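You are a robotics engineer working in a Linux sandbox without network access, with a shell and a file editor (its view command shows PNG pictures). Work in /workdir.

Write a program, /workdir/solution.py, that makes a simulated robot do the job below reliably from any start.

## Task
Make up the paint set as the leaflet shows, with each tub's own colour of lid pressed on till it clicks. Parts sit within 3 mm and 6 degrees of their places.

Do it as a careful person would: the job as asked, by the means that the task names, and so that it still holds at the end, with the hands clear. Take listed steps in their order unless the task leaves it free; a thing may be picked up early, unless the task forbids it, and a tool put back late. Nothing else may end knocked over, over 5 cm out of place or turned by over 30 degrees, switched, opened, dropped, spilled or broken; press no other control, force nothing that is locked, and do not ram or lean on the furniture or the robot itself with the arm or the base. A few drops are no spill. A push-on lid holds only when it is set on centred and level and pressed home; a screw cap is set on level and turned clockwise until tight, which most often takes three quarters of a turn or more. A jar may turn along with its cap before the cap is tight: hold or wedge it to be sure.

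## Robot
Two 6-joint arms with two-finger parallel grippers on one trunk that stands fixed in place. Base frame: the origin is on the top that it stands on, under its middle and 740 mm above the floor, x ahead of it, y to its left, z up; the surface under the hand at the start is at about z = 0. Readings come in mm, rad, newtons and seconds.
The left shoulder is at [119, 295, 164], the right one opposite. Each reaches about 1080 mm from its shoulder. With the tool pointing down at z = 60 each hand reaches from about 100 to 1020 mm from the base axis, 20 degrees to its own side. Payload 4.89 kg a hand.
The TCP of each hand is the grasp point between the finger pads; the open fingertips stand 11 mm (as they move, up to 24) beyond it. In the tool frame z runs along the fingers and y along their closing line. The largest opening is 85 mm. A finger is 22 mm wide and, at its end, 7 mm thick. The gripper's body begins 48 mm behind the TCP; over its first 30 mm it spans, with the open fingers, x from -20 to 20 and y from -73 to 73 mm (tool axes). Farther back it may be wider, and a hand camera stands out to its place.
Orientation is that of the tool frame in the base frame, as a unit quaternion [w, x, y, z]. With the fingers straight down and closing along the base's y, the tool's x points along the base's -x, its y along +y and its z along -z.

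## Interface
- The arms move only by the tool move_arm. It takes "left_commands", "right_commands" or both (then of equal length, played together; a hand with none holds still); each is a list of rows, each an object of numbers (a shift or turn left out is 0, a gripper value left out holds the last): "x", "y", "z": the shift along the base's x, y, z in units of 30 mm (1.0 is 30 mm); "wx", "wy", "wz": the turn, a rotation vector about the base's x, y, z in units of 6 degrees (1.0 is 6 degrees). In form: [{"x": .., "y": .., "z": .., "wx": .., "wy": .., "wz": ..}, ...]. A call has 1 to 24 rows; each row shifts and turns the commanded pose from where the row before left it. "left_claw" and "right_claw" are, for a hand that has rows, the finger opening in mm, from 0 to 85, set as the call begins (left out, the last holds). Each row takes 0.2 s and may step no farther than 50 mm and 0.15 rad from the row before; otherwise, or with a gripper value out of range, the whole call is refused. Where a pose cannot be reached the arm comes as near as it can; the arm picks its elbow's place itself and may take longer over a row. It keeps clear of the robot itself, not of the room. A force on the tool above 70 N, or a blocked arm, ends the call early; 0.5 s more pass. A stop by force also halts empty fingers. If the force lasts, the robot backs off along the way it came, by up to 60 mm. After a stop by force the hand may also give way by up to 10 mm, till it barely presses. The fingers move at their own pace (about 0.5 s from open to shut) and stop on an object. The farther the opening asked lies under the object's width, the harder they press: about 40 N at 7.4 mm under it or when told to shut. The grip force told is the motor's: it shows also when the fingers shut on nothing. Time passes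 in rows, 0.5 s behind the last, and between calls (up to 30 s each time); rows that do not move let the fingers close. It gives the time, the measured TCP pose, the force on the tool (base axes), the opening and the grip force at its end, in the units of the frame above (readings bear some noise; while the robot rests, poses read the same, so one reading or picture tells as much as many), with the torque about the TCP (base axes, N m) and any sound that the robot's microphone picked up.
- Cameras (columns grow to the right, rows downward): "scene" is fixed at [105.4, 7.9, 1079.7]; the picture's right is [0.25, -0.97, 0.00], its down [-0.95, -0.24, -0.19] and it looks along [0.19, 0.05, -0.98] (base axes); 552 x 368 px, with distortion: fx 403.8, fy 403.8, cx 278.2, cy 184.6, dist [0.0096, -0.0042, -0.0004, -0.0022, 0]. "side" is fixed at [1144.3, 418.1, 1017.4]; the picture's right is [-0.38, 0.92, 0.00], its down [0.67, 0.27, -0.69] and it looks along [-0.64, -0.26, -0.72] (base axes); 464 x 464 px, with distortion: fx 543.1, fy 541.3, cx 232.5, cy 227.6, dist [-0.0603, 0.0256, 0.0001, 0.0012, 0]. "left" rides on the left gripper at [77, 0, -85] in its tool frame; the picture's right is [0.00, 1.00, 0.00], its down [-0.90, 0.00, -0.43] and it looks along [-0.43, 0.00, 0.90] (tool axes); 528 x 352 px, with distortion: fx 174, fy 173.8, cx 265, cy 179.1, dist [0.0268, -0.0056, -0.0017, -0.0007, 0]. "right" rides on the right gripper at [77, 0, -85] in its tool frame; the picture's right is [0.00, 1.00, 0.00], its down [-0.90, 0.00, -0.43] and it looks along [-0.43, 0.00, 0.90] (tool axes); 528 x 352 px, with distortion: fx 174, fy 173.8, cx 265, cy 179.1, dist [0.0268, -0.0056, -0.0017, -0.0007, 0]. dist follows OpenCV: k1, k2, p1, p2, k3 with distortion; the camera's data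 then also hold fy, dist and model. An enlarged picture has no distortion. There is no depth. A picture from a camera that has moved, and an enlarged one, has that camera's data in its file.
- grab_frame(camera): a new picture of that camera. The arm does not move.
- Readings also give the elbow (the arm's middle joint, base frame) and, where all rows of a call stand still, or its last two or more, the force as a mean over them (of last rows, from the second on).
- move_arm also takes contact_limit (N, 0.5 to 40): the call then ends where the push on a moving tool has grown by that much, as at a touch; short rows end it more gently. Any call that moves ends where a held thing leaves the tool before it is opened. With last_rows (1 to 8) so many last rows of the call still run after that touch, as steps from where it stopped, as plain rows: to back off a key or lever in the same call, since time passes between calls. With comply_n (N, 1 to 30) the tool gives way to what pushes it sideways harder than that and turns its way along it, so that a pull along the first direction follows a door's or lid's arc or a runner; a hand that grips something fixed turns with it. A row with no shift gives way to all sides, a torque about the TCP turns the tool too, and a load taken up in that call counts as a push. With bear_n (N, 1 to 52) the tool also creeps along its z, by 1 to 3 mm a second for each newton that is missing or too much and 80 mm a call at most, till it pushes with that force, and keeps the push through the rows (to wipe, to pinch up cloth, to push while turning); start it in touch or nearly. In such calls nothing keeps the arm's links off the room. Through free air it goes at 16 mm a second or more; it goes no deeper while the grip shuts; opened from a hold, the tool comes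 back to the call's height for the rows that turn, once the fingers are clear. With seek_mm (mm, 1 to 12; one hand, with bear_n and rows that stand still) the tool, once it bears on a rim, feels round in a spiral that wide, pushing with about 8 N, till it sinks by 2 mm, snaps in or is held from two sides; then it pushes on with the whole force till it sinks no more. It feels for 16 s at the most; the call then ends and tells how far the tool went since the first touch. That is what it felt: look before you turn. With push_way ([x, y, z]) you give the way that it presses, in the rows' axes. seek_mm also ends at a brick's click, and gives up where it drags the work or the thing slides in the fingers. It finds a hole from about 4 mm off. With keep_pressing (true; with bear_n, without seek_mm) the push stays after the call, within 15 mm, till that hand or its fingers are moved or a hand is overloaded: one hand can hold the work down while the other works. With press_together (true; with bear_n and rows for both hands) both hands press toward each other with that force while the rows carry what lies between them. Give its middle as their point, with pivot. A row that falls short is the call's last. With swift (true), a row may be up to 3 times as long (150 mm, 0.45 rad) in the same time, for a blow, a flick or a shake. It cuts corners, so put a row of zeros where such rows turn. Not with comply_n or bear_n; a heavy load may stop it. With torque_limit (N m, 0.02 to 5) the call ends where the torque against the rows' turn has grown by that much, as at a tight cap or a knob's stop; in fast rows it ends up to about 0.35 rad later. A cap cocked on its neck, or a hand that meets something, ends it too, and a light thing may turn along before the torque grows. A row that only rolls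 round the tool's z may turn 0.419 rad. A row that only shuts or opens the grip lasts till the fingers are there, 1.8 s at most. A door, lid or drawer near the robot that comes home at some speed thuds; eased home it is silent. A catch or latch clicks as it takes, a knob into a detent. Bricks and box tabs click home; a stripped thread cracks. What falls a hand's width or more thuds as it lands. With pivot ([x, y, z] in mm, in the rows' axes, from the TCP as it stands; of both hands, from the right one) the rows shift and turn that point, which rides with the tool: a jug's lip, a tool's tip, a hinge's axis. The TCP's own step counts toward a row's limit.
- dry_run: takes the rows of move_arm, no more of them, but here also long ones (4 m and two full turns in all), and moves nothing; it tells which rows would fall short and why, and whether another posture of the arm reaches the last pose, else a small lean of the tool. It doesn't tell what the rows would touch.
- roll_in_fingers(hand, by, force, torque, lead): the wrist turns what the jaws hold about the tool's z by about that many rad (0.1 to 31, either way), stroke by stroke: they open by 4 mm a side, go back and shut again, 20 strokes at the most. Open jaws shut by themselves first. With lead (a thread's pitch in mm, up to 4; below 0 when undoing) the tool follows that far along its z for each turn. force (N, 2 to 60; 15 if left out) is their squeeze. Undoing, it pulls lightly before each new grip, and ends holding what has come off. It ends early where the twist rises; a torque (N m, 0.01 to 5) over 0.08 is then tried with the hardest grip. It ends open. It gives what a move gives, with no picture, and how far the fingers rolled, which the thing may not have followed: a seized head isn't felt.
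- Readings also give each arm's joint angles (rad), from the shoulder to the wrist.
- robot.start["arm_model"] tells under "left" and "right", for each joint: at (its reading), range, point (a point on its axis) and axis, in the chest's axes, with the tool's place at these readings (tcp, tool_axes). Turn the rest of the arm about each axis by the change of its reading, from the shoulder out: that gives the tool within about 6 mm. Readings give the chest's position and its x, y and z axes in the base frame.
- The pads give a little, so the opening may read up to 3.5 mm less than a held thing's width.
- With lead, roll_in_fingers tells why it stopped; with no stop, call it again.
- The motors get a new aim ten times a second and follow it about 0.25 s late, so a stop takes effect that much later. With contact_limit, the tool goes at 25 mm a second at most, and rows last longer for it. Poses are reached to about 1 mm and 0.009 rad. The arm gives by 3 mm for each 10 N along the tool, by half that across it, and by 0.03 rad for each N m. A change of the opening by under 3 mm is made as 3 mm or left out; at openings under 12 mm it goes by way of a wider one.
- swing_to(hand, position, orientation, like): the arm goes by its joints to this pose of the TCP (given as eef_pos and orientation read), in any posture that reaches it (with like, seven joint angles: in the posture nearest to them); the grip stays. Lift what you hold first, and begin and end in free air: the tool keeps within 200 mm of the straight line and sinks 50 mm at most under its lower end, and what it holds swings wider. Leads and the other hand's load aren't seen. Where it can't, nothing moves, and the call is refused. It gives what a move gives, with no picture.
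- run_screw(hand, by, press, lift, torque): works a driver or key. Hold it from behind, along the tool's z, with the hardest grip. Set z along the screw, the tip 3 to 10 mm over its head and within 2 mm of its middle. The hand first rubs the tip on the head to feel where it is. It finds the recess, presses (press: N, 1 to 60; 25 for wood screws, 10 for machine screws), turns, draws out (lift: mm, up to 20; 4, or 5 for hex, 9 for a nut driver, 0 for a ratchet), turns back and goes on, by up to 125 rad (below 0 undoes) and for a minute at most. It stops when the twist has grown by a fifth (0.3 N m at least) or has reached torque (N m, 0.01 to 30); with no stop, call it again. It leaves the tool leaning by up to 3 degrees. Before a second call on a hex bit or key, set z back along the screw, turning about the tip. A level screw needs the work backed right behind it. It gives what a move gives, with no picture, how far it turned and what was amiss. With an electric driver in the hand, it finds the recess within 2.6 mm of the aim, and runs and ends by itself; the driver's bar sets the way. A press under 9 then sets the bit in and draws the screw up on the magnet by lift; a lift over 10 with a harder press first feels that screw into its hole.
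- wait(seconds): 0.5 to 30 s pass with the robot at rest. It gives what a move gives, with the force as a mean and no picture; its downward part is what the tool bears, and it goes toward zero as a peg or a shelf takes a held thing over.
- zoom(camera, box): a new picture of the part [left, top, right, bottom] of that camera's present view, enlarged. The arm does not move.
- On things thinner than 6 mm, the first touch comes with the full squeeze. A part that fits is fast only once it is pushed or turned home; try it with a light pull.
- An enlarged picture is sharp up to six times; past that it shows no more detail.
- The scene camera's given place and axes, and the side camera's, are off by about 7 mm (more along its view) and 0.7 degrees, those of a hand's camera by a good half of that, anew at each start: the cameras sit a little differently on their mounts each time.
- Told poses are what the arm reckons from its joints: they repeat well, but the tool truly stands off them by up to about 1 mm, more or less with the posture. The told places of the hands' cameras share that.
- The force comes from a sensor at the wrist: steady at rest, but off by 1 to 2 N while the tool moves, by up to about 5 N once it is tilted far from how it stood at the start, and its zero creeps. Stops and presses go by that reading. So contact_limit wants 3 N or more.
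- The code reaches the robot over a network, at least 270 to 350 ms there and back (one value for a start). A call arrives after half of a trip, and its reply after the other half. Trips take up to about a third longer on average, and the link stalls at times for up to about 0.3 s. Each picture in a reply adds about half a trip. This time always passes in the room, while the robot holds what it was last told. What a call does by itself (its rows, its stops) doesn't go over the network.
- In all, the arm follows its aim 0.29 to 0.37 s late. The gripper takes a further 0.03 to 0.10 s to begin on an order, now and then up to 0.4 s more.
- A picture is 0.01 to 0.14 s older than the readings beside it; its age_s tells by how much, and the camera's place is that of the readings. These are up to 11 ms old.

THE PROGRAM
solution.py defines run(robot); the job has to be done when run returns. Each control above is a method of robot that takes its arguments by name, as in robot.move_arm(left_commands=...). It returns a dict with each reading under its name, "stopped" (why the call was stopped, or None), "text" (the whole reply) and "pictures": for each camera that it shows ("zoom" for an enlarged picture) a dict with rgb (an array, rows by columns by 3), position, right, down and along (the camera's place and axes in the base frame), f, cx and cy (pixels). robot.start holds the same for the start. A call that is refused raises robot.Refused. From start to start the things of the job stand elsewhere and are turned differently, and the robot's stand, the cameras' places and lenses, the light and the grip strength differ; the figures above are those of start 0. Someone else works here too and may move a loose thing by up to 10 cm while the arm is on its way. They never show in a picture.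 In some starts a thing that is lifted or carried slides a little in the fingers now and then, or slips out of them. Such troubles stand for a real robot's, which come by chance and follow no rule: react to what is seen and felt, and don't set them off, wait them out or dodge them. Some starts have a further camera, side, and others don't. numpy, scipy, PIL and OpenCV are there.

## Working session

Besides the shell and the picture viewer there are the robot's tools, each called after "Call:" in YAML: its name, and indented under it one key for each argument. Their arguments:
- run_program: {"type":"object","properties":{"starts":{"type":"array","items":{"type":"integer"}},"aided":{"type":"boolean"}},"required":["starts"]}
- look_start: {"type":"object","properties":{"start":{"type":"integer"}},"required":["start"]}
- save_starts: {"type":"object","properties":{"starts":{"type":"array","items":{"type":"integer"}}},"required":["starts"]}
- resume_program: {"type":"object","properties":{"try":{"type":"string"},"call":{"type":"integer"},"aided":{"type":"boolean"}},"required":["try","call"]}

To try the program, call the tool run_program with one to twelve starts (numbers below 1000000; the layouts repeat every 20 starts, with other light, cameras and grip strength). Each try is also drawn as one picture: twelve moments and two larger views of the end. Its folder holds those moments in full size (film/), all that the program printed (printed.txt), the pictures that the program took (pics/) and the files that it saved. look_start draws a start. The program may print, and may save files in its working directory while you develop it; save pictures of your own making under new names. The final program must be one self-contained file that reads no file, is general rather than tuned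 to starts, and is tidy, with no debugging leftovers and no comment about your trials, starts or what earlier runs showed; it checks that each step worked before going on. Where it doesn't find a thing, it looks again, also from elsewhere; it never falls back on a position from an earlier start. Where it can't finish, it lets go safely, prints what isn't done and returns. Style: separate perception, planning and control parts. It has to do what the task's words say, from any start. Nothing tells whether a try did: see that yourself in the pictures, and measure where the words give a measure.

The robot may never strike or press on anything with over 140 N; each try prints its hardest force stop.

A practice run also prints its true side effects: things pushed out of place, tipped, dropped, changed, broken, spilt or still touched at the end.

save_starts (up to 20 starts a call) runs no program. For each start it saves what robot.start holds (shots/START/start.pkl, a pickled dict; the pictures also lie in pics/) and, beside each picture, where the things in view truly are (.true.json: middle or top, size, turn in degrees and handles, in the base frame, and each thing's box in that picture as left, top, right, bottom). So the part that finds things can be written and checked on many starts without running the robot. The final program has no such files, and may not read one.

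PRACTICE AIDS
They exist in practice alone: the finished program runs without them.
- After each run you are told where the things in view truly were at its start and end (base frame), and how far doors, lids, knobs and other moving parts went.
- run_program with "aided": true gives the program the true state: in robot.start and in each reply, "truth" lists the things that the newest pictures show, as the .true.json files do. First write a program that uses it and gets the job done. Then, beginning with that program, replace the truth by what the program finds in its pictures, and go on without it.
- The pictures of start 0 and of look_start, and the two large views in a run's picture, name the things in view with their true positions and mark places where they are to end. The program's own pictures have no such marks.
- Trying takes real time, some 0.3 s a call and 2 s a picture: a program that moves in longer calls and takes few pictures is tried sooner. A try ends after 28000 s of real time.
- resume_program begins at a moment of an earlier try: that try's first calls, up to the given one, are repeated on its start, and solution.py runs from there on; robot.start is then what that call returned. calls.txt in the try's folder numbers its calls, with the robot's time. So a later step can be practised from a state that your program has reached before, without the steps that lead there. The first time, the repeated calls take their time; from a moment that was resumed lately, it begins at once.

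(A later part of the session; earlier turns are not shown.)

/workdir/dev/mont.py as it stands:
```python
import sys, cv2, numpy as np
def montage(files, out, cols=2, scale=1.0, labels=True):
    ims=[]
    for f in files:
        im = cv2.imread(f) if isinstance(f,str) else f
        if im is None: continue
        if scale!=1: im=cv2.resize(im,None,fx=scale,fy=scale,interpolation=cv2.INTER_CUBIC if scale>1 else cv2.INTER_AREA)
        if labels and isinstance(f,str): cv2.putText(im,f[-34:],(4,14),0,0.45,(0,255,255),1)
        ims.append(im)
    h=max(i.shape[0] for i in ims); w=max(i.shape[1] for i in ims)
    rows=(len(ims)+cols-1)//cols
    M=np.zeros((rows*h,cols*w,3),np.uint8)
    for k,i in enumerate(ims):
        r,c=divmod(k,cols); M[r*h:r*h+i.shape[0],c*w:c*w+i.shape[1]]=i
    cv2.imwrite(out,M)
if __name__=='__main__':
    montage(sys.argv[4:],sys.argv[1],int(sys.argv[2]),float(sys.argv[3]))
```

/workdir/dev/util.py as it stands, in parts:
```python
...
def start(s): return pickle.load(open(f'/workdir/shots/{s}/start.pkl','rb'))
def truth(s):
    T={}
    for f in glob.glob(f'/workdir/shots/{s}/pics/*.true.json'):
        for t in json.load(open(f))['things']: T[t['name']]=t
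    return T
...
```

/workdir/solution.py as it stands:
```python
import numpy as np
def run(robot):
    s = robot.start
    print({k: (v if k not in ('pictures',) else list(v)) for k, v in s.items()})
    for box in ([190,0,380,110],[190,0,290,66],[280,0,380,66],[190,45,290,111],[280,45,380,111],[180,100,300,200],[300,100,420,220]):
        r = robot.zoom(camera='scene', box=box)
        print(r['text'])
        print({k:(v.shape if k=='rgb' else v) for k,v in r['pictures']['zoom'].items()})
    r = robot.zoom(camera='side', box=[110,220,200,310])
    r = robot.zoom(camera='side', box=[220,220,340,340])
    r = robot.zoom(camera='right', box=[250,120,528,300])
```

View /workdir/tmp/m1.png

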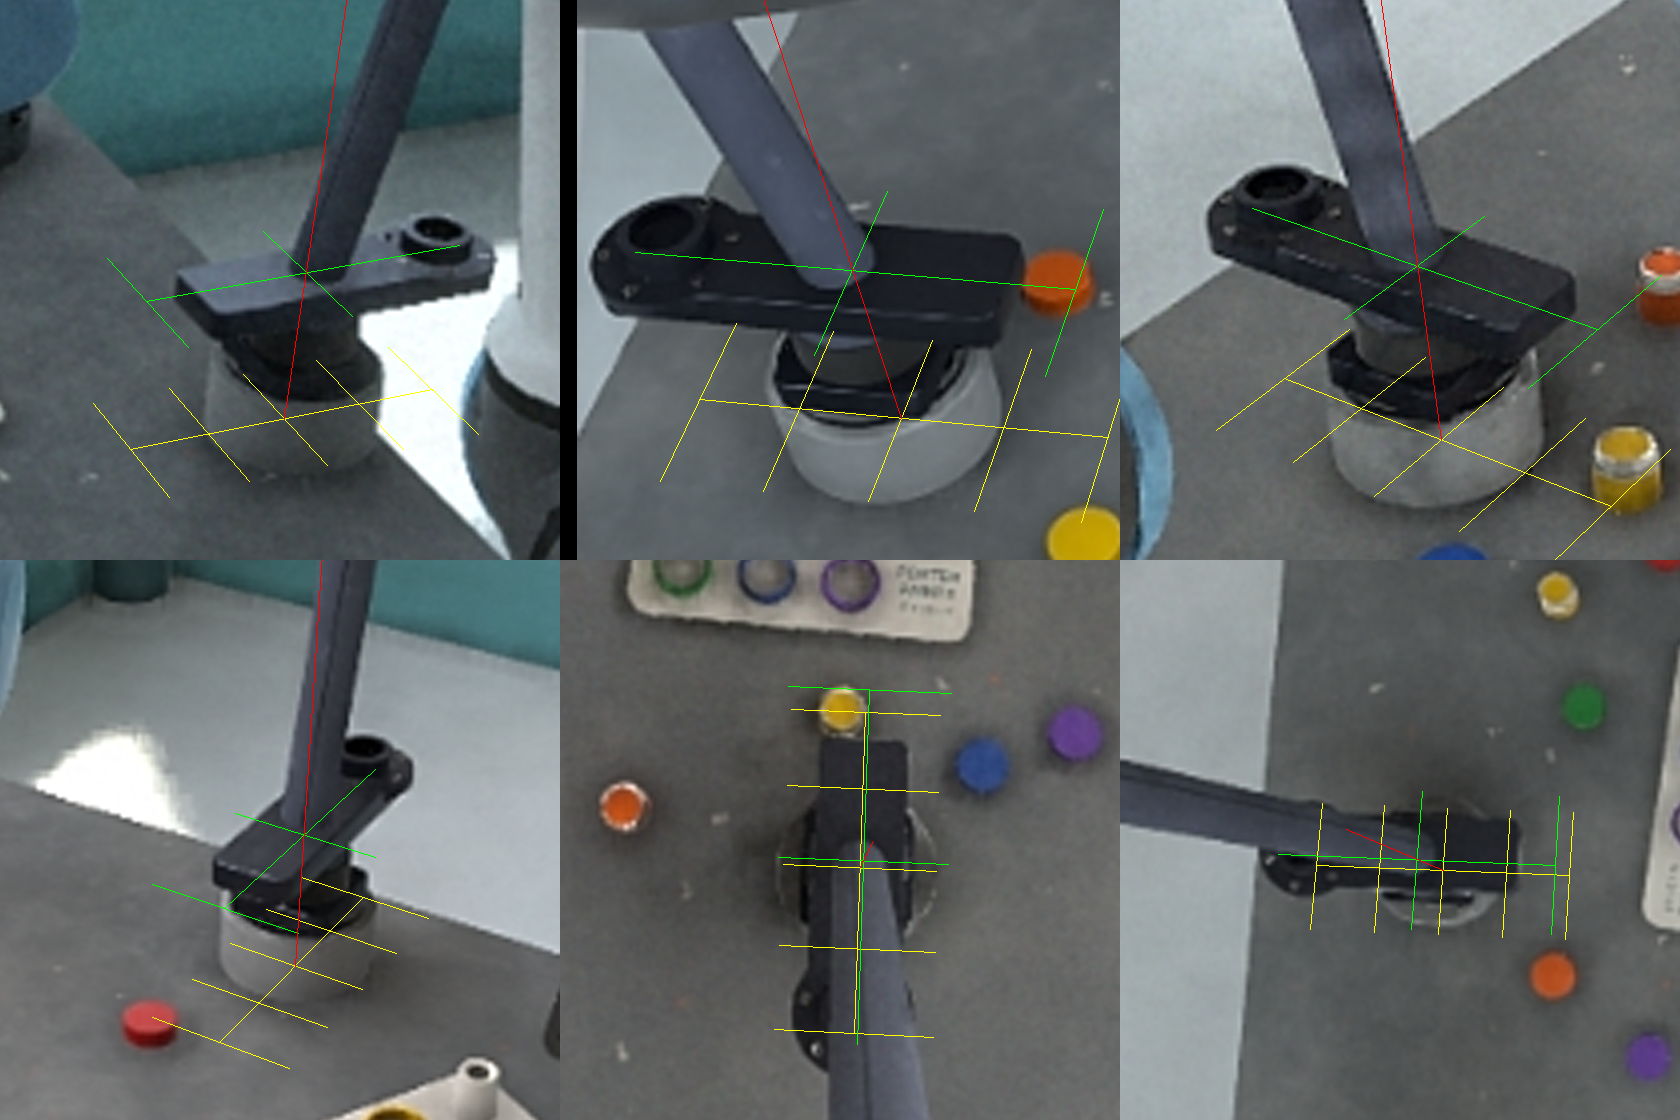

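```bash
cd /workdir && cat > dev/base.py <<'EOF'
import numpy as np, time, pickle
from scipy.spatial.transform import Rotation as Rot
np.set_printoptions(precision=2, suppress=True, linewidth=200)
def Rq(q): return Rot.from_quat([q[1],q[2],q[3],q[0]]).as_matrix()
def qR(R):
    q=Rot.from_matrix(R).as_quat(); return [float(q[3]),float(q[0]),float(q[1]),float(q[2])]
def down(yaw,tilt=0):
    return Rot.from_euler('z',yaw,degrees=True).as_matrix()@np.diag([-1.,1,-1])@Rot.from_euler('y',tilt,degrees=True).as_matrix()
def row(d=(0,0,0),w=(0,0,0)):
    return dict(x=float(d[0])/30,y=float(d[1])/30,z=float(d[2])/30,wx=float(np.degrees(w[0]))/6,wy=float(np.degrees(w[1]))/6,wz=float(np.degrees(w[2]))/6)
class X:
    def __init__(s,robot): s.r=robot; s.last=robot.start; s.truth={t['name']:t for t in robot.start.get('truth',[])}
    def upd(s,r):
        if 'left_eef_pos' in r: s.last=r
        for t in r.get('truth',[]): s.truth[t['name']]=t
        return r
    def pose(s,h): return np.array(s.last[h+'_eef_pos'],float),Rq(s.last[h+'_orientation'])
    def show(s,h,tag=''):
        l=s.last; print(tag,'t',l['t'],l[h+'_eef_pos'],l[h+'_orientation'],'F',l[h+'_ft_force'],'T',l[h+'_ft_torque'],'gap',l[h+'_finger_gap'],l[h+'_gripper_force'],'q',l[h+'_joint angles'],'stopped',l['stopped'], {k:v for k,v in l.items() if not k.startswith(('left','right','chest')) and k not in('t','text','stopped','pictures','truth','arm_model')})
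    def rows(s,h,p,R,step=45,turn=0.14):
        p0,R0=s.pose(h)
        if R is None: R=R0
        d=np.array(p,float)-p0; w=Rot.from_matrix(R@R0.T).as_rotvec()
        n=int(max(1,np.ceil(np.linalg.norm(d)/step),np.ceil(np.linalg.norm(w)/turn)))
        return [row(d/n,w/n)]*n
    def go(s,h,p,R=None,claw=None,step=45,still=0,**kw):
        rs=s.rows(h,p,R,step)+[row()]*still
        while rs:
            a={h+'_commands':rs[:24]}; rs=rs[24:]
            if claw is not None: a[h+'_claw']=claw
            r=s.upd(s.r.move_arm(**a,**kw))
            if r['stopped']: break
        return r
    def hold(s,h,n=1,claw=None,**kw):
        a={h+'_commands':[row()]*n}
        if claw is not None: a[h+'_claw']=claw
        return s.upd(s.r.move_arm(**a,**kw))
    def dry(s,h,way):
        p0,R0=s.pose(h); rs=[]
        for p,R in way:
            rs.append(row(np.array(p,float)-p0,Rot.from_matrix(R@R0.T).as_rotvec())); p0,R0=np.array(p,float),R
        return s.r.dry_run(**{h+'_commands':rs})
EOF
cat dev/base.py > solution.py; cat >> solution.py <<'EOF'
def run(robot):
    x=X(robot)
    for h in ('left','right'):
        for p in ([101,14,20],[32,151,20],[72,-81,12],[56,92,12],[181,385,20],[129,299,20],[0,0,60],[40,0,20],[215,349,20],[300,400,20]):
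            for yaw in (-90,0,90) :
                try:
                    r=x.dry(h,[([350,p[1],250],down(yaw)),([p[0],p[1],250],down(yaw)),([p[0],p[1],120],down(yaw)),(p,down(yaw))])
                    print(h,p,yaw,r['text'].replace('\n',' | '))
                except robot.Refused as e: print(h,p,yaw,'REF',e)
    print({k:v for k,v in r.items() if k not in('text',)})
    t=time.time()
    r=x.go('left',[400,204,335]); print(r['text']); print(list(r['pictures'])); print(time.time()-t)
    t=time.time()
    r=x.go('left',[380,204,300]); print(r['text']); print(list(r['pictures'])); print(time.time()-t)
    t=time.time()
    r=robot.grab_frame(camera='left'); print({k:v for k,v in r.items() if k!='pictures'}); print(time.time()-t)
    t=time.time()
    r=robot.wait(seconds=0.5); print({k:v for k,v in r.items() if k!='pictures'}); print(time.time()-t)
EOF
```

```text
(no output)
```

Call:
run_program:
  starts: [9]

```text
start 9: the program ran to its end; ended at 27 s after 64 calls; force stops 0; side effects: none; picture: runs/003_start9/film.png
truly, at the start (base frame, mm): paint holder middle [221.0, 45.0, 19.0], turned -92.0 degrees; red paint tub middle [215.0, 349.0, 15.0], turned 4.0 degrees; orange paint tub middle [32.0, 151.0, 15.0], turned 110.0 degrees; yellow paint tub middle [101.0, 14.0, 15.0], turned -167.0 degrees; green paint tub middle [380.0, 105.0, 15.0], turned -113.0 degrees; blue paint tub middle [367.0, 314.0, 15.0], turned 73.0 degrees; purple paint tub middle [171.0, 258.0, 15.0], turned -91.0 degrees; chubby brush middle [348.0, 31.0, 83.0], turned -99.0 degrees; red tub lid middle [361.0, -131.0, 6.0], turned 15.0 degrees; orange tub lid middle [220.0, -214.0, 6.0], turned -106.0 degrees; yellow tub lid middle [380.0,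 -195.0, 6.0], turned -112.0 degrees; green tub lid middle [271.0, 244.0, 6.0], turned -130.0 degrees; blue tub lid middle [72.0, -81.0, 6.0], turned -85.0 degrees; purple tub lid middle [96.0, -143.0, 6.0], turned -137.0 degrees; leaflet middle [517.0, 178.0, 133.0], turned -88.0 degrees; brush block middle [348.0, 31.0, 18.0], turned -99.0 degrees
truly, at the end (base frame, mm): paint holder middle [221.0, 45.0, 19.0], turned -92.0 degrees; red paint tub middle [215.0, 349.0, 15.0], turned 4.0 degrees; orange paint tub middle [32.0, 151.0, 15.0], turned 110.0 degrees; yellow paint tub middle [101.0, 14.0, 15.0], turned -167.0 degrees; green paint tub middle [380.0, 105.0, 15.0], turned -113.0 degrees; blue paint tub middle [367.0, 314.0, 15.0], turned 73.0 degrees; purple paint tub middle [171.0, 258.0, 15.0], turned -91.0 degrees; chubby brush middle [348.0, 31.0, 83.0], turned -99.0 degrees; red tub lid middle [361.0, -131.0, 6.0], turned 15.0 degrees; orange tub lid middle [220.0, -214.0, 6.0], turned -106.0 degrees; yellow tub lid middle [380.0, -195.0, 6.0], turned -112.0 degrees; green tub lid middle [271.0, 244.0, 6.0], turned -130.0 degrees; blue tub lid middle [72.0, -81.0, 6.0], turned -85.0 degrees; purple tub lid middle [96.0, -143.0, 6.0], turned -137.0 degrees; leaflet middle [517.0, 178.0, 133.0], turned -88.0 degrees; brush block middle [348.0, 31.0, 18.0], turned -99.0 degrees
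4.3, 299.7]
left_orientation: [0.0, 0.0, 1.0, 0.001]
left_ft_force: [0.7, -0.8, 1.1]
left_ft_torque: [0.12, 0.1, 0.0]
left_finger_gap: 85.2
left_gripper_force: 0.2
left_joint angles: [0.239, -0.307, 0.0, 1.948, 1.639, 1.573, 0.239]
left_elbow: [-67.0, 443.9, 569.0]
right_eef_pos: [529.1, -186.9, 280.9]
right_orientation: [0.001, 0.0, 1.0, 0.0]
right_ft_force: [0.0, -0.1, 0.0]
right_ft_torque: [0.03, 0.0, 0.0]
right_finger_gap: 85.2
right_gripper_force: 0.1
right_joint angles: [0.202, 0.045, 0.0, 1.693, 1.74, 1.571, 0.202]
right_elbow: [78.1, -409.1, 589.0]
left joints allow a turn about the tool's z of: [3.142, -2.793]
chest position: [-0.0, 0.1, 163.9]
chest axes: [[1.0, 0.0, 0.0], [0.0, 1.0, 0.0], [0.0, 0.0, 1.0]]
[]
0.4814472198486328
{'stopped': None, 'text': 'taken', 'taken': ''}
0.5917625427246094
{'stopped': None, 'text': 't: 27.1\nleft_eef_pos: [380.0, 204.3, 299.7]\nleft_orientation: [0.0, 0.0, 1.0, 0.001]\nleft_ft_force: [0.7, -0.7, 1.0]\nleft_mean force: [0.74, -0.82, 1.09]\nleft_ft_torque: [0.11, 0.11, 0.01]\nleft_finger_gap: 85.2\nleft_gripper_force: 0.0\nleft_joint angles: [0.239, -0.309, 0.0, 1.948, 1.641, 1.573, 0.239]\nleft_elbow: [-67.0, 443.9, 569.0]\nright_eef_pos: [529.1, -186.9, 280.9]\nright_orientation: [0.001, 0.0, 1.0, 0.0]\nright_ft_force: [-0.2, -0.1, -0.1]\nright_mean force: [-0.08, -0.13, -0.01]\nright_ft_torque: [0.01, -0.03, 0.0]\nright_finger_gap: 85.2\nright_gripper_force: 0.2\nright_joint angles: [0.202, 0.045, 0.0, 1.693, 1.74, 1.571, 0.202]\nright_elbow: [78.1, -409.1, 589.0]\nchest position: [-0.0, 0.1, 163.9]\nchest axes: [[1.0, 0.0, 0.0], [0.0, 1.0, 0.0], [0.0, 0.0, 1.0]]', 't': 27.1, 'left_eef_pos': [380.0, 204.3, 299.7], 'left_orientation': [0.0, 0.0, 1.0, 0.001], 'left_ft_force': [0.7, -0.7, 1.0], 'left_mean force': [0.74, -0.82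, 1.09], 'left_ft_torque': [0.11, 0.11, 0.01], 'left_finger_gap': 85.2, 'left_gripper_force': 0.0, 'left_joint angles': [0.239, -0.309, 0.0, 1.948, 1.641, 1.573, 0.239], 'left_elbow': [-67.0, 443.9, 569.0], 'right_eef_pos': [529.1, -186.9, 280.9], 'right_orientation': [0.001, 0.0, 1.0, 0.0], 'right_ft_force': [-0.2, -0.1, -0.1], 'right_mean force': [-0.08, -0.13, -0.01], 'right_ft_torque': [0.01, -0.03, 0.0], 'right_finger_gap': 85.2, 'right_gripper_force': 0.2, 'right_joint angles': [0.202, 0.045, 0.0, 1.693, 1.74, 1.571, 0.202], 'right_elbow': [78.1, -409.1, 589.0], 'chest position': [-0.0, 0.1, 163.9], 'chest axes': [[1.0, 0.0, 0.0], [0.0, 1.0, 0.0], [0.0, 0.0, 1.0]]}
0.5209517478942871
```

```bash
cd /workdir && cat $(ls -d runs/*/ | tail -1)printed.txt | cut -c1-520
```

```text
left [101, 14, 20] -90 left hand would fall short: row 4 (row 4: the arm would meet the robot's body; short by 41.0 mm and 0.0 rad; no clear posture reaches the last pose from here)
left [101, 14, 20] 0 left hand would fall short: row 4 (row 4: the arm would meet the robot's body; short by 38.0 mm and 0.0 rad; no clear posture reaches the last pose from here; it does with the tool turned by [-0.262, 0.0, 0.0] rad about the base axes)
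left [101, 14, 20] 90 left hand would fall short: row 4 (row 4: the arm would meet the robot's body; short by 41.0 mm and 0.0 rad; no clear posture reaches the last pose from here)
left [32, 151, 20] -90 every row is in reach
left [32, 151, 20] 0 every row is in reach
left [32, 151, 20] 90 every row is in reach
left [72, -81, 12] -90 every row is in reach
left [72, -81, 12] 0 every row is in reach
left [72, -81, 12] 90 every row is in reach
left [56, 92, 12] -90 every row is in reach
left [56, 92, 12] 0 left hand would fall short: row 4 (row 4: the arm would meet the robot's body; short by 5.0 mm and 0.0 rad; no clear posture reaches the last pose from here; it does with the tool turned by [-0.192, 0.192, 0.0] rad about the base axes)
left [56, 92, 12] 90 every row is in reach
left [181, 385, 20] -90 left hand would fall short: row 2, 3, 4 (row 2: the arm would meet the robot's body; short by 51.0 mm and 0.0 rad; no clear posture reaches the last pose from here)
left [181, 385, 20] 0 left hand would fall short: row 2, 3, 4 (row 2: the arm would meet the robot's body; short by 51.0 mm and 0.0 rad; no clear posture reaches the last pose from here)
left [181, 385, 20] 90 left hand would fall short: row 2, 3, 4 (row 2: the arm would meet the robot's body; short by 51.0 mm and 0.0 rad; no clear posture reaches the last pose from here)
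left [129, 299, 20] -90 left hand would fall short: row 2, 3, 4 (row 2: the arm would meet the robot's body; short by 36.0 mm and 0.0 rad; no clear posture reaches the last pose from here; it does with the tool turned by [0.367, 0.367, 0.0] rad about the base axes)
left [129, 299, 20] 0 left hand would fall short: row 3, 4 (row 3: the arm would meet the robot's body; short by 129.0 mm and 0.0 rad; no clear posture reaches the last pose from here)
left [129, 299, 20] 90 left hand would fall short: row 2, 3, 4 (row 2: the arm would meet the robot's body; short by 36.0 mm and 0.0 rad; no clear posture reaches the last pose from here; it does with the tool turned by [0.367, 0.367, 0.0] rad about the base axes)
left [0, 0, 60] -90 left hand would fall short: row 2, 3, 4 (row 2: the arm would meet the robot's body; short by 48.0 mm and 0.0 rad; no clear posture reaches the last pose from here)
left [0, 0, 60] 0 left hand would fall short: row 2, 3, 4 (row 2: the arm would meet the robot's body; short by 56.0 mm and 0.0 rad; no clear posture reaches the last pose from here)
left [0, 0, 60] 90 left hand would fall short: row 2, 3, 4 (row 2: the arm would meet the robot's body; short by 48.0 mm and 0.0 rad; no clear posture reaches the last pose from here)
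left [40, 0, 20] -90 left hand would fall short: row 2, 3, 4 (row 2: the arm would meet the robot's body; short by 10.0 mm and 0.0 rad; no clear posture reaches the last pose from here)
left [40, 0, 20] 0 left hand would fall short: row 2, 3, 4 (row 2: the arm would meet the robot's body; short by 15.0 mm and 0.0 rad; no clear posture reaches the last pose from here)
left [40, 0, 20] 90 left hand would fall short: row 2, 3, 4 (row 2: the arm would meet the robot's body; short by 10.0 mm and 0.0 rad; no clear posture reaches the last pose from here)
left [215, 349, 20] -90 left hand would fall short: row 3, 4 (row 3: the arm would meet the robot's body; short by 118.0 mm and 0.0 rad; no clear posture reaches the last pose from here; it does with the tool turned by [0.262, 0.0, 0.0] rad about the base axes)
left [215, 349, 20] 0 left hand would fall short: row 3, 4 (row 3: the arm would meet the robot's body; short by 89.0 mm and 0.0 rad; no clear posture reaches the last pose from here; it does with the tool turned by [0.0, 0.524, 0.0] rad about the base axes)
left [215, 349, 20] 90 left hand would fall short: row 3, 4 (row 3: the arm would meet the robot's body; short by 118.0 mm and 0.0 rad; no clear posture reaches the last pose from here; it does with the tool turned by [0.262, 0.0, 0.0] rad about the base axes)
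left [300, 400, 20] -90 left hand would fall short: row 4 (row 4: the arm would meet the robot's body; short by 19.0 mm and 0.0 rad; no clear posture reaches the last pose from here; it does with the tool turned by [0.0, 0.262, 0.0] rad about the base axes)
left [300, 400, 20] 0 left hand would fall short: row 4 (row 4: the arm would meet the robot's body; short by 19.0 mm and 0.0 rad; no clear posture reaches the last pose from here; it does with the tool turned by [-0.192, 0.192, 0.0] rad about the base axes)
left [300, 400, 20] 90 left hand would fall short: row 4 (row 4: the arm would meet the robot's body; short by 19.0 mm and 0.0 rad; no clear posture reaches the last pose from here; it does with the tool turned by [0.0, -0.262, 0.0] rad about the base axes)
right [101, 14, 20] -90 right hand would fall short: row 4 (row 4: the arm would meet the robot's body; short by 41.0 mm and 0.0 rad; no clear posture reaches the last pose from here)
right [101, 14, 20] 0 right hand would fall short: row 4 (row 4: the arm would meet the robot's body; short by 39.0 mm and 0.0 rad; no clear posture reaches the last pose from here; it does with the tool turned by [-0.262, 0.0, 0.0] rad about the base axes)
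right [101, 14, 20] 90 right hand would fall short: row 4 (row 4: the arm would meet the robot's body; short by 41.0 mm and 0.0 rad; no clear posture reaches the last pose from here)
right [32, 151, 20] -90 right hand would fall short: row 2, 3, 4 (row 2: the arm would meet the other arm; short by 50.0 mm and 0.0 rad; no clear posture reaches the last pose from here; it does with the tool turned by [0.367, 0.367, 0.0] rad about the base axes)
right [32, 151, 20] 0 right hand would fall short: row 2, 3, 4 (row 2: the arm would meet the other arm; short by 47.0 mm and 0.0 rad; no clear posture reaches the last pose from here; it does with the tool turned by [0.192, 0.192, 0.0] rad about the base axes)
right [32, 151, 20] 90 right hand would fall short: row 2, 3, 4 (row 2: the arm would meet the other arm; short by 47.0 mm and 0.0 rad; no clear posture reaches the last pose from here; it does with the tool turned by [0.0, 0.262, 0.0] rad about the base axes)
right [72, -81, 12] -90 every row is in reach
right [72, -81, 12] 0 every row is in reach
right [72, -81, 12] 90 every row is in reach
right [56, 92, 12] -90 every row is in reach
right [56, 92, 12] 0 right hand would fall short: row 4 (row 4: the arm would meet the robot's body; short by 5.0 mm and 0.0 rad; no clear posture reaches the last pose from here; it does with the tool turned by [-0.262, 0.0, 0.0] rad about the base axes)
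right [56, 92, 12] 90 every row is in reach
right [181, 385, 20] -90 right hand would fall short: row 1, 2, 3, 4 (row 1: the arm would meet the other arm; short by 245.0 mm and 0.646 rad; no clear posture reaches the last pose from here)
right [181, 385, 20] 0 right hand would fall short: row 1, 2, 3, 4 (row 1: the arm would meet the other arm; short by 245.0 mm and 0.0 rad; no clear posture reaches the last pose from here; it does with the tool turned by [0.0, 0.524, 0.0] rad about the base axes)
right [181, 385, 20] 90 right hand would fall short: row 1, 2, 3, 4 (row 1: the arm would meet the other arm; short by 245.0 mm and 0.646 rad; no clear posture reaches the last pose from here)
right [129, 299, 20] -90 right hand would fall short: row 1, 2, 3, 4 (row 1: the arm would meet the other arm; short by 150.0 mm and 0.471 rad; no clear posture reaches the last pose from here)
right [129, 299, 20] 0 right hand would fall short: row 1, 2, 3, 4 (row 1: the arm would meet the other arm; short by 150.0 mm and 0.0 rad; no clear posture reaches the last pose from here)
right [129, 299, 20] 90 right hand would fall short: row 1, 2, 3, 4 (row 1: the arm would meet the other arm; short by 150.0 mm and 0.471 rad; no clear posture reaches the last pose from here)
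right [0, 0, 60] -90 right hand would fall short: row 2, 3, 4 (row 2: the arm would meet the robot's body; short by 48.0 mm and 0.0 rad; no clear posture reaches the last pose from here)
right [0, 0, 60] 0 right hand would fall short: row 2, 3, 4 (row 2: the arm would meet the robot's body; short by 56.0 mm and 0.0 rad; no clear posture reaches the last pose from here)
right [0, 0, 60] 90 right hand would fall short: row 2, 3, 4 (row 2: the arm would meet the robot's body; short by 48.0 mm and 0.0 rad; no clear posture reaches the last pose from here)
right [40, 0, 20] -90 right hand would fall short: row 2, 3, 4 (row 2: the arm would meet the robot's body; short by 10.0 mm and 0.0 rad; no clear posture reaches the last pose from here)
right [40, 0, 20] 0 right hand would fall short: row 2, 3, 4 (row 2: the arm would meet the robot's body; short by 15.0 mm and 0.0 rad; no clear posture reaches the last pose from here)
right [40, 0, 20] 90 right hand would fall short: row 2, 3, 4 (row 2: the arm would meet the robot's body; short by 10.0 mm and 0.0 rad; no clear posture reaches the last pose from here)
right [215, 349, 20] -90 right hand would fall short: row 1, 2, 3, 4 (row 1: the arm would meet the other arm; short by 206.0 mm and 0.576 rad; another posture of the arm reaches the last pose)
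right [215, 349, 20] 0 right hand would fall short: row 1, 2, 3, 4 (row 1: the arm would meet the other arm; short by 206.0 mm and 0.0 rad; another posture of the arm reaches the last pose)
right [215, 349, 20] 90 right hand would fall short: row 1, 2, 3, 4 (row 1: the arm would meet the other arm; short by 206.0 mm and 0.576 rad; another posture of the arm reaches the last pose)
right [300, 400, 20] -90 right hand would fall short: row 1, 2, 3, 4 (row 1: the arm would meet the other arm; short by 261.0 mm and 0.681 rad; another posture of the arm reaches the last pose)
right [300, 400, 20] 0 right hand would fall short: row 1, 2, 3, 4 (row 1: the arm would meet the other arm; short by 261.0 mm and 0.0 rad; another posture of the arm reaches the last pose)
right [300, 400, 20] 90 right hand would fall short: row 1, 2, 3, 4 (row 1: the arm would meet the other arm; short by 261.0 mm and 0.681 rad; another posture of the arm reaches the last pose)
{'stopped': None, 'right hand would fall short': 'row 1, 2, 3, 4 (row 1: the arm would meet the other arm; short by 261.0 mm and 0.681 rad; another posture of the arm reaches the last pose)', 'pictures': {}}
t: 23.9
left_eef_pos: [400.0, 204.1, 335.2]
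left_orientation: [0.002, 0.0, 1.0, 0.001]
left_ft_force: [0.6, 0.0, 0.0]
left_ft_torque: [0.01, 0.1, 0.0]
left_finger_gap: 85.2
left_gripper_force: 0.1
left_joint angles: [0.229, -0.269, 0.0, 1.831, 1.566, 1.573, 0.229]
left_elbow: [-51.0, 439.0, 573.9]
right_eef_pos: [529.0, -186.8, 280.9]
right_orientation: [0.001, 0.0, 1.0, 0.0]
right_ft_force: [-0.2, 0.0, 0.0]
right_ft_torque: [0.0, -0.03, 0.0]
right_finger_gap: 85.2
right_gripper_force: 0.1
right_joint angles: [0.202, 0.045, 0.0, 1.693, 1.74, 1.571, 0.202]
right_elbow: [78.1, -409.1, 589.0]
left joints allow a turn about the tool's z of: [3.142, -2.793]
chest position: [-0.0, 0.1, 163.9]
chest axes: [[1.0, 0.0001, 0.0], [-0.0001, 1.0, 0.0], [0.0, 0.0, 1.0]]
[]
0.6821167469024658
t: 25.2
left_eef_pos: [380.1, 204.3, 299.7]
left_orientation: [0.0, 0.0, 1.0, 0.001]
left_ft_force: [0.7, -0.8, 1.1]
left_ft_torque: [0.12, 0.1, 0.0]
left_finger_gap: 85.2
left_gripper_force: 0.2
left_joint angles: [0.239, -0.307, 0.0, 1.948, 1.639, 1.573, 0.239]
left_elbow: [-67.0, 443.9, 569.0]
right_eef_pos: [529.1, -186.9, 280.9]
right_orientation: [0.001, 0.0, 1.0, 0.0]
right_ft_force: [0.0, -0.1, 0.0]
right_ft_torque: [0.03, 0.0, 0.0]
right_finger_gap: 85.2
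right_gripper_force: 0.1
right_joint angles: [0.202, 0.045, 0.0, 1.693, 1.74, 1.571, 0.202]
right_elbow: [78.1, -409.1, 589.0]
left joints allow a turn about the tool's z of: [3.142, -2.793]
chest position: [-0.0, 0.1, 163.9]
chest axes: [[1.0, 0.0, 0.0], [0.0, 1.0, 0.0], [0.0, 0.0, 1.0]]
[]
0.4814472198486328
{'stopped': None, 'text': 'taken', 'taken': ''}
0.5917625427246094
{'stopped': None, 'text': 't: 27.1\nleft_eef_pos: [380.0, 204.3, 299.7]\nleft_orientation: [0.0, 0.0, 1.0, 0.001]\nleft_ft_force: [0.7, -0.7, 1.0]\nleft_mean force: [0.74, -0.82, 1.09]\nleft_ft_torque: [0.11, 0.11, 0.01]\nleft_finger_gap: 85.2\nleft_gripper_force: 0.0\nleft_joint angles: [0.239, -0.309, 0.0, 1.948, 1.641, 1.573, 0.239]\nleft_elbow: [-67.0, 443.9, 569.0]\nright_eef_pos: [529.1, -186.9, 280.9]\nright_orientation: [0.001, 0.0, 1.0, 0.0]\nright_ft_force: [-0.2, -0.1, -0.1]\nright_mean force: [-0.08, -0
0.5209517478942871
```

```bash
cd /workdir && cat >> dev/base.py <<'EOF'
CAM_P=np.array([77.,0,-85]); _a=np.radians(25.5)
CAM_R=np.array([[0,1,0],[-np.cos(_a),0,-np.sin(_a)],[-np.sin(_a),0,np.cos(_a)]]).T
LOG=[]
def zoom_at(x,h,P,zoomf,tag=''):
    p,R=x.pose(h); c=(R@CAM_R).T@(np.array(P,float)-(p+R@CAM_P))
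    u,v=265+174*c[0]/c[2],179+174*c[1]/c[2]; w,hh=264/zoomf,176/zoomf
    u=np.clip(u,w,528-w); v=np.clip(v,hh,352-hh)
    r=x.upd(x.r.zoom(camera=h,box=[int(round(u-w)),int(round(v-hh)),int(round(u+w)),int(round(v+hh))]))
    LOG.append(dict(tag=tag,hand=h,pos=p,R=R,pic=r['pictures']['zoom'],gap=x.last[h+'_finger_gap'],q=x.last[h+'_joint angles'],truth=r.get('truth')))
    return r
def zoom_fixed(x,cam,P,zoomf,tag=''):
    p=x.r.start['pictures'][cam]; d=np.array(P,float)-p['position']; H,W=p['rgb'].shape[:2]
    u,v=p['cx']+p['f']*(d@p['right'])/(d@p['along']),p['cy']+p['f']*(d@p['down'])/(d@p['along']); w,hh=W/2/zoomf,H/2/zoomf
    u=np.clip(u,w,W-w); v=np.clip(v,hh,H-hh)
    r=x.upd(x.r.zoom(camera=cam,box=[int(round(u-w)),int(round(v-hh)),int(round(u+w)),int(round(v+hh))]))
    LOG.append(dict(tag=tag,hand=cam,pic=r['pictures']['zoom'],state={k:v for k,v in x.last.items() if k.startswith(('left','right'))}))
def aim(P,yaw,tilt,dist,off=0):
    """tool pose whose camera looks at P from dist, 'off' degrees above the optical axis"""
    R=down(yaw,tilt); d=R@CAM_R@np.array([0,-np.sin(np.radians(off)),np.cos(np.radians(off))])
    return np.array(P,float)-d*dist-R@CAM_P,R
def save(): pickle.dump(LOG,open('log.pkl','wb'))
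EOF
cat dev/base.py > solution.py; cat >> solution.py <<'EOF'
def run(robot):
    x=X(robot); T={k:np.array(v['centre']) for k,v in x.truth.items()}
    x.go('right',[559,-48,420]); x.go('right',[450,-420,420])
    h='left'
    x.go(h,[487,473,400]); 
    H=T['paint holder']*[1,1,0]+[0,0,10]
    for yaw,tilt,dist,off in [(0,0,300,10),(60,0,300,10),(120,0,300,10),(-60,0,300,10),(-120,0,300,10),(0,-25,300,10),(0,0,240,10),(60,20,300,10),(-60,20,300,10)]:
        p,R=aim(H,yaw,tilt,dist,off); x.go(h,p,R,still=2); x.show(h)
        zoom_at(x,h,H,2.4,'holder')
    x.go(h,[380,200,330],down(0)); 
    zoom_fixed(x,'side',[380,200,420],3,'grip')
    x.go(h,[380,200,330],down(110)); 
    zoom_fixed(x,'side',[380,200,420],3,'grip')
    x.go(h,[380,200,330],down(20),claw=31,still=4); 
    zoom_fixed(x,'side',[380,200,420],3,'grip')
    # rings and socket close up
    for yaw,tilt in [(0,0),(-70,0),(0,25)]:
        for P in ([443,228,25],[380,228,10]):
            p,R=aim(P,yaw,tilt,170,15); x.go(h,p,R,claw=85,still=2); zoom_at(x,h,P,6,'close')
    x.go(h,[380,200,330],down(0));  x.go(h,[450,450,400],down(0))
    h='right'
    x.go(h,[330,-200,300])
    for name,yaw in (('blue tub lid',90),('green paint tub',90),('green paint tub',60)):
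        for tilt in (0,30):
            P=T[name]; p,R=aim(P,yaw,tilt,170,15); x.go(h,p,R,still=2); x.show(h); zoom_at(x,h,P,6,name)
    x.go(h,[300,-60,260],down(0))
    for z in (30,80,135):
        P=T['chubby brush']*[1,1,0]+[0,0,z]; 
        p,R=aim(T['chubby brush'],0,30,260,25); x.go(h,p,R,still=2); zoom_at(x,h,P,6,'brush')
    zoom_at(x,h,T['chubby brush'],3,'brush')
    save()
EOF
python3 - <<'EOF'
exec(open('/workdir/dev/base.py').read())
for a in [([357,199,10],0,0,300,10),([357,199,10],0,-25,300,10),([357,199,10],60,20,300,10),([380,228,10],0,25,170,15),([380,228,10],0,0,170,15),([266,-15,6],90,30,170,15),([491,-42,83],0,30,260,25)]:
    p,R=aim(*a); print(p,R[:,2], p+R@CAM_P)
EOF
```

```text
[353.83 199.   214.09] [ 0.  0. -1.] [276.83 199.   299.09]
[267.87 199.   193.63] [ 0.42  0.   -0.91] [162.17 199.   238.12]
[390.41 256.87 202.87] [-0.17 -0.3  -0.94] [368.77 219.38 309.08]
[456.43 228.    65.01] [-0.42  0.   -0.91] [422.56 228.   174.59]
[426.02 228.    92.15] [ 0.  0. -1.] [349.02 228.   177.15]
[266.    65.93  54.14] [-0.   -0.5  -0.87] [266.    41.75 166.25]
[643.21 -42.   197.18] [-0.5   0.   -0.87] [619.03 -42.   309.29]
```

```bash
cd /workdir && python3 - <<'EOF'
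s=open('solution.py').read()
s=s.replace("for yaw,tilt in [(0,0),(-70,0),(0,25)]:","for yaw,tilt in [(0,0),(-70,0),(-70,-35)]:")
s=s.replace("p,R=aim(P,yaw,tilt,170,15); x.go(h,p,R,claw=85","p,R=aim(P,yaw,tilt,170 if tilt==0 else 210,15 if tilt==0 else 5); x.go(h,p,R,claw=85")
s=s.replace("for tilt in (0,30):","for tilt in (0,-35):")
s=s.replace("P=T[name]; p,R=aim(P,yaw,tilt,170,15)","P=T[name]; p,R=aim(P,yaw,tilt,170 if tilt==0 else 200,15 if tilt==0 else 5)")
s=s.replace("p,R=aim(T['chubby brush'],0,30,260,25)","p,R=aim(T['chubby brush'],0,-40,240,0)")
open('solution.py','w').write(s)
exec(open('/workdir/dev/base.py').read())
for a in [([443,228,25],-70,-35,210,5),([266,-15,6],90,-35,200,5),([491,-42,83],0,-40,240,0)]:
    p,R=aim(*a); print(p,R[:,2], p+R@CAM_P)
EOF
```

```text
[422.06 285.54 118.48] [ 0.2  -0.54 -0.82] [383.81 390.63 143.95]
[266.   -68.    93.82] [ 0.    0.57 -0.82] [ 266.   -179.83  119.28]
[386.23 -42.   166.91] [ 0.64  0.   -0.77] [272.61 -42.   182.53]
```

Call:
run_program:
  starts: [0]
  aided: true

```text
start 0: the program ran to its end; ended at 106 s after 63 calls; force stops 0; side effects: none; picture: runs/004_start0/film.png
truly, at the start (base frame, mm): paint holder middle [357.0, 199.0, 19.0], turned 1.0 degrees; red paint tub middle [303.0, 316.0, 15.0], turned 59.0 degrees; orange paint tub middle [378.0, -35.0, 15.0], turned 112.0 degrees; yellow paint tub middle [442.0, 307.0, 15.0], turned -9.0 degrees; green paint tub middle [222.0, 56.0, 15.0], turned -45.0 degrees; blue paint tub middle [509.0, 329.0, 15.0], turned -153.0 degrees; purple paint tub middle [189.0, 285.0, 15.0], turned -6.0 degrees; chubby brush middle [491.0, -42.0, 83.0], turned -88.0 degrees; red tub lid middle [527.0, -210.0, 6.0], turned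 110.0 degrees; orange tub lid middle [437.0, -266.0, 6.0], turned -3.0 degrees; yellow tub lid middle [299.0, -255.0, 6.0], turned -93.0 degrees; green tub lid middle [465.0, -119.0, 6.0], turned -68.0 degrees; blue tub lid middle [266.0, -15.0, 6.0], turned -130.0 degrees; purple tub lid middle [372.0, -126.0, 6.0], turned -69.0 degrees; brush block middle [491.0, -42.0, 18.0], turned -88.0 degrees; leaflet middle [658.0, 141.0, 133.0], turned -87.0 degrees
truly, at the end (base frame, mm): paint holder middle [357.0, 199.0, 19.0], turned 1.0 degrees; red paint tub middle [303.0, 316.0, 15.0], turned 59.0 degrees; orange paint tub middle [378.0, -35.0, 15.0], turned 112.0 degrees; yellow paint tub middle [442.0, 307.0, 15.0], turned -9.0 degrees; green paint tub middle [222.0, 56.0, 15.0], turned -45.0 degrees; blue paint tub middle [509.0, 329.0, 15.0], turned -153.0 degrees; purple paint tub middle [189.0, 285.0, 15.0], turned -6.0 degrees; chubby brush middle [491.0, -42.0, 83.0], turned -88.0 degrees; red tub lid middle [527.0, -210.0, 6.0], turned 110.0 degrees; orange tub lid middle [437.0, -266.0, 6.0], turned -3.0 degrees; yellow tub lid middle [299.0, -255.0, 6.0], turned -93.0 degrees; green tub lid middle [465.0, -119.0, 6.0], turned -68.0 degrees; blue tub lid middle [266.0, -15.0, 6.0], turned -130.0 degrees; purple tub lid middle [372.0, -126.0, 6.0], turned -69.0 degrees; brush block middle [491.0, -42.0, 18.0], turned -88.0 degrees; leaflet middle [658.0, 141.0, 133.0], turned -87.0 degrees
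7 [355.4, 195.9, 214.6] [0.0, -0.499, 0.867, 0.001] F [0.0, 0.6, -0.6] T [-0.09, -0.01, 0.01] gap 85.2 0.0 q [0.279, -0.309, 0.0, 2.169, 1.859, 1.571, 1.325] stopped None {}
 t 15.1 [358.7, 196.7, 213.6] [-0.001, 0.866, -0.5, 0.001] F [0.3, 0.7, 0.0] T [-0.1, 0.05, 0.01] gap 85.2 0.0 q [0.276, -0.305, 0.0, 2.171, 1.869, 1.573, 2.37] stopped None {}
 t 22.4 [357.0, 200.6, 214.0] [0.0, 0.498, 0.867, -0.001] F [-0.4, -0.1, -0.5] T [0.02, -0.07, 0.01] gap 85.2 0.0 q [0.264, -0.314, 0.0, 2.175, 1.859, 1.569, -0.78] stopped None {}
 t 25.8 [357.5, 201.3, 213.7] [0.001, 0.867, 0.498, 0.002] F [-0.4, 0.4, 0.5] T [-0.04, -0.06, 0.02] gap 85.2 0.2 q [0.262, -0.316, 0.0, 2.178, 1.866, 1.571, -1.836] stopped None {}
 t 30.8 [268.2, 199.9, 193.3] [0.216, 0.0, 0.976, -0.002] F [-0.1, 1.1, -0.3] T [-0.11, -0.02, -0.07] gap 85.2 0.1 q [0.538, -0.663, 0.0, 2.553, 2.272, 1.785, 0.496] stopped None {}
 t 33.4 [370.2, 199.0, 155.4] [-0.001, 0.0, 1.0, 0.0] F [-0.2, 0.3, -0.9] T [-0.05, -0.02, 0.01] gap 85.2 0.0 q [0.26, -0.215, 0.0, 2.267, 2.051, 1.571, 0.26] stopped None {}
 t 36.8 [389.9, 257.1, 203.0] [-0.148, -0.492, 0.854, -0.085] F [0.0, -0.2, -1.1] T [-0.03, 0.02, 0.0] gap 85.2 0.1 q [-0.115, -0.269, 0.0, 2.155, 1.677, 1.297, 0.901] stopped None {}
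 t 41.6 [390.3, 141.7, 203.2] [-0.153, 0.492, 0.852, 0.089] F [1.1, -1.1, -0.5] T [0.18, 0.17, 0.01] gap 85.2 0.1 q [0.492, 0.066, 0.0, 1.836, 1.597, 1.756, -0.525] stopped None {}
 t 80.8 [266.3, 31.6, 87.8] [-0.003, -0.707, 0.708, 0.001] F [-0.1, -0.7, 0.7] T [0.09, -0.04, 0.02] gap 85.2 0.0 q [0.869, 0.185, 0.0, 2.08, 2.26, 1.571, -0.702] stopped None {}
 t 83.5 [265.9, -68.0, 93.7] [-0.215, 0.675, -0.674, -0.212] F [3.1, 0.3, -1.0] T [0.09, 0.46, 0.3] gap 85.2 0.0 q [0.333, -0.161, 0.0, 2.663, 2.731, 0.997, -1.171] stopped None {}
 t 86.3 [221.5, 101.7, 97.5] [0.0, -0.707, 0.708, 0.0] F [-0.1, -0.4, 0.8] T [0.03, -0.03, 0.01] gap 85.2 0.0 q [1.023, 0.274, 0.0, 1.936, 2.21, 1.571, -0.546] stopped None {}
 t 89.1 [222.4, 3.5, 102.9] [0.213, -0.674, 0.675, 0.213] F [3.1, 0.4, -1.0] T [0.05, 0.47, 0.28] gap 85.2 0.1 q [0.632, -0.026, 0.0, 2.58, 2.948, 1.089, -0.84] stopped None {}
 t 92.1 [244.9, 95.9, 96.7] [0.0, -0.502, 0.865, -0.001] F [0.1, -1.0, 0.1] T [0.14, 0.0, 0.0] gap 85.2 0.1 q [0.981, 0.279, 0.0, 1.93, 2.208, 1.573, -0.07] stopped None {}
 t 94.9 [195.1, 10.1, 102.9] [0.26, -0.477, 0.826, 0.153] F [3.4, 0.6, -0.8] T [0.04, 0.46, 0.21] gap 85.2 0.1 q [0.922, 0.042, 0.0, 2.604, 3.253, 1.496, -0.101] stopped None {}
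```

```bash
cd /workdir && R=$(ls -d runs/*/ | tail -1); ls $R $R/pics | head -30; cut -c1-260 $R/printed.txt; python3 dev/mont.py tmp/m1.png 3 1 $(ls $R/pics/*zoom.png | head -12)
```

```text
runs/004_start0/:
calls.txt
film
film.png
log.pkl
pics
printed.txt
solution.py

runs/004_start0//pics:
000_left.json
000_left.png
000_right.json
000_right.png
000_scene.json
000_scene.png
000_side.json
000_side.png
006_zoom.json
006_zoom.png
009_zoom.json
009_zoom.png
011_zoom.json
011_zoom.png
015_zoom.json
015_zoom.png
017_zoom.json
017_zoom.png
020_zoom.json
020_zoom.png
 t 8.3 [354.3, 198.7, 213.3] [0.0, 0.0, 1.0, 0.0] F [0.2, 0.6, 0.3] T [-0.08, 0.02, 0.0] gap 85.2 0.2 q [0.272, -0.318, 0.0, 2.178, 1.862, 1.571, 0.272] stopped None {}
 t 11.7 [355.4, 195.9, 214.6] [0.0, -0.499, 0.867, 0.001] F [0.0, 0.6, -0.6] T [-0.09, -0.01, 0.01] gap 85.2 0.0 q [0.279, -0.309, 0.0, 2.169, 1.859, 1.571, 1.325] stopped None {}
 t 15.1 [358.7, 196.7, 213.6] [-0.001, 0.866, -0.5, 0.001] F [0.3, 0.7, 0.0] T [-0.1, 0.05, 0.01] gap 85.2 0.0 q [0.276, -0.305, 0.0, 2.171, 1.869, 1.573, 2.37] stopped None {}
 t 22.4 [357.0, 200.6, 214.0] [0.0, 0.498, 0.867, -0.001] F [-0.4, -0.1, -0.5] T [0.02, -0.07, 0.01] gap 85.2 0.0 q [0.264, -0.314, 0.0, 2.175, 1.859, 1.569, -0.78] stopped None {}
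 t 25.8 [357.5, 201.3, 213.7] [0.001, 0.867, 0.498, 0.002] F [-0.4, 0.4, 0.5] T [-0.04, -0.06, 0.02] gap 85.2 0.2 q [0.262, -0.316, 0.0, 2.178, 1.866, 1.571, -1.836] stopped None {}
 t 30.8 [268.2, 199.9, 193.3] [0.216, 0.0, 0.976, -0.002] F [-0.1, 1.1, -0.3] T [-0.11, -0.02, -0.07] gap 85.2 0.1 q [0.538, -0.663, 0.0, 2.553, 2.272, 1.785, 0.496] stopped None {}
 t 33.4 [370.2, 199.0, 155.4] [-0.001, 0.0, 1.0, 0.0] F [-0.2, 0.3, -0.9] T [-0.05, -0.02, 0.01] gap 85.2 0.0 q [0.26, -0.215, 0.0, 2.267, 2.051, 1.571, 0.26] stopped None {}
 t 36.8 [389.9, 257.1, 203.0] [-0.148, -0.492, 0.854, -0.085] F [0.0, -0.2, -1.1] T [-0.03, 0.02, 0.0] gap 85.2 0.1 q [-0.115, -0.269, 0.0, 2.155, 1.677, 1.297, 0.901] stopped None {}
 t 41.6 [390.3, 141.7, 203.2] [-0.153, 0.492, 0.852, 0.089] F [1.1, -1.1, -0.5] T [0.18, 0.17, 0.01] gap 85.2 0.1 q [0.492, 0.066, 0.0, 1.836, 1.597, 1.756, -0.525] stopped None {}
 t 80.8 [266.3, 31.6, 87.8] [-0.003, -0.707, 0.708, 0.001] F [-0.1, -0.7, 0.7] T [0.09, -0.04, 0.02] gap 85.2 0.0 q [0.869, 0.185, 0.0, 2.08, 2.26, 1.571, -0.702] stopped None {}
 t 83.5 [265.9, -68.0, 93.7] [-0.215, 0.675, -0.674, -0.212] F [3.1, 0.3, -1.0] T [0.09, 0.46, 0.3] gap 85.2 0.0 q [0.333, -0.161, 0.0, 2.663, 2.731, 0.997, -1.171] stopped None {}
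 t 86.3 [221.5, 101.7, 97.5] [0.0, -0.707, 0.708, 0.0] F [-0.1, -0.4, 0.8] T [0.03, -0.03, 0.01] gap 85.2 0.0 q [1.023, 0.274, 0.0, 1.936, 2.21, 1.571, -0.546] stopped None {}
 t 89.1 [222.4, 3.5, 102.9] [0.213, -0.674, 0.675, 0.213] F [3.1, 0.4, -1.0] T [0.05, 0.47, 0.28] gap 85.2 0.1 q [0.632, -0.026, 0.0, 2.58, 2.948, 1.089, -0.84] stopped None {}
 t 92.1 [244.9, 95.9, 96.7] [0.0, -0.502, 0.865, -0.001] F [0.1, -1.0, 0.1] T [0.14, 0.0, 0.0] gap 85.2 0.1 q [0.981, 0.279, 0.0, 1.93, 2.208, 1.573, -0.07] stopped None {}
 t 94.9 [195.1, 10.1, 102.9] [0.26, -0.477, 0.826, 0.153] F [3.4, 0.6, -0.8] T [0.04, 0.46, 0.21] gap 85.2 0.1 q [0.922, 0.042, 0.0, 2.604, 3.253, 1.496, -0.101] stopped None {}
```

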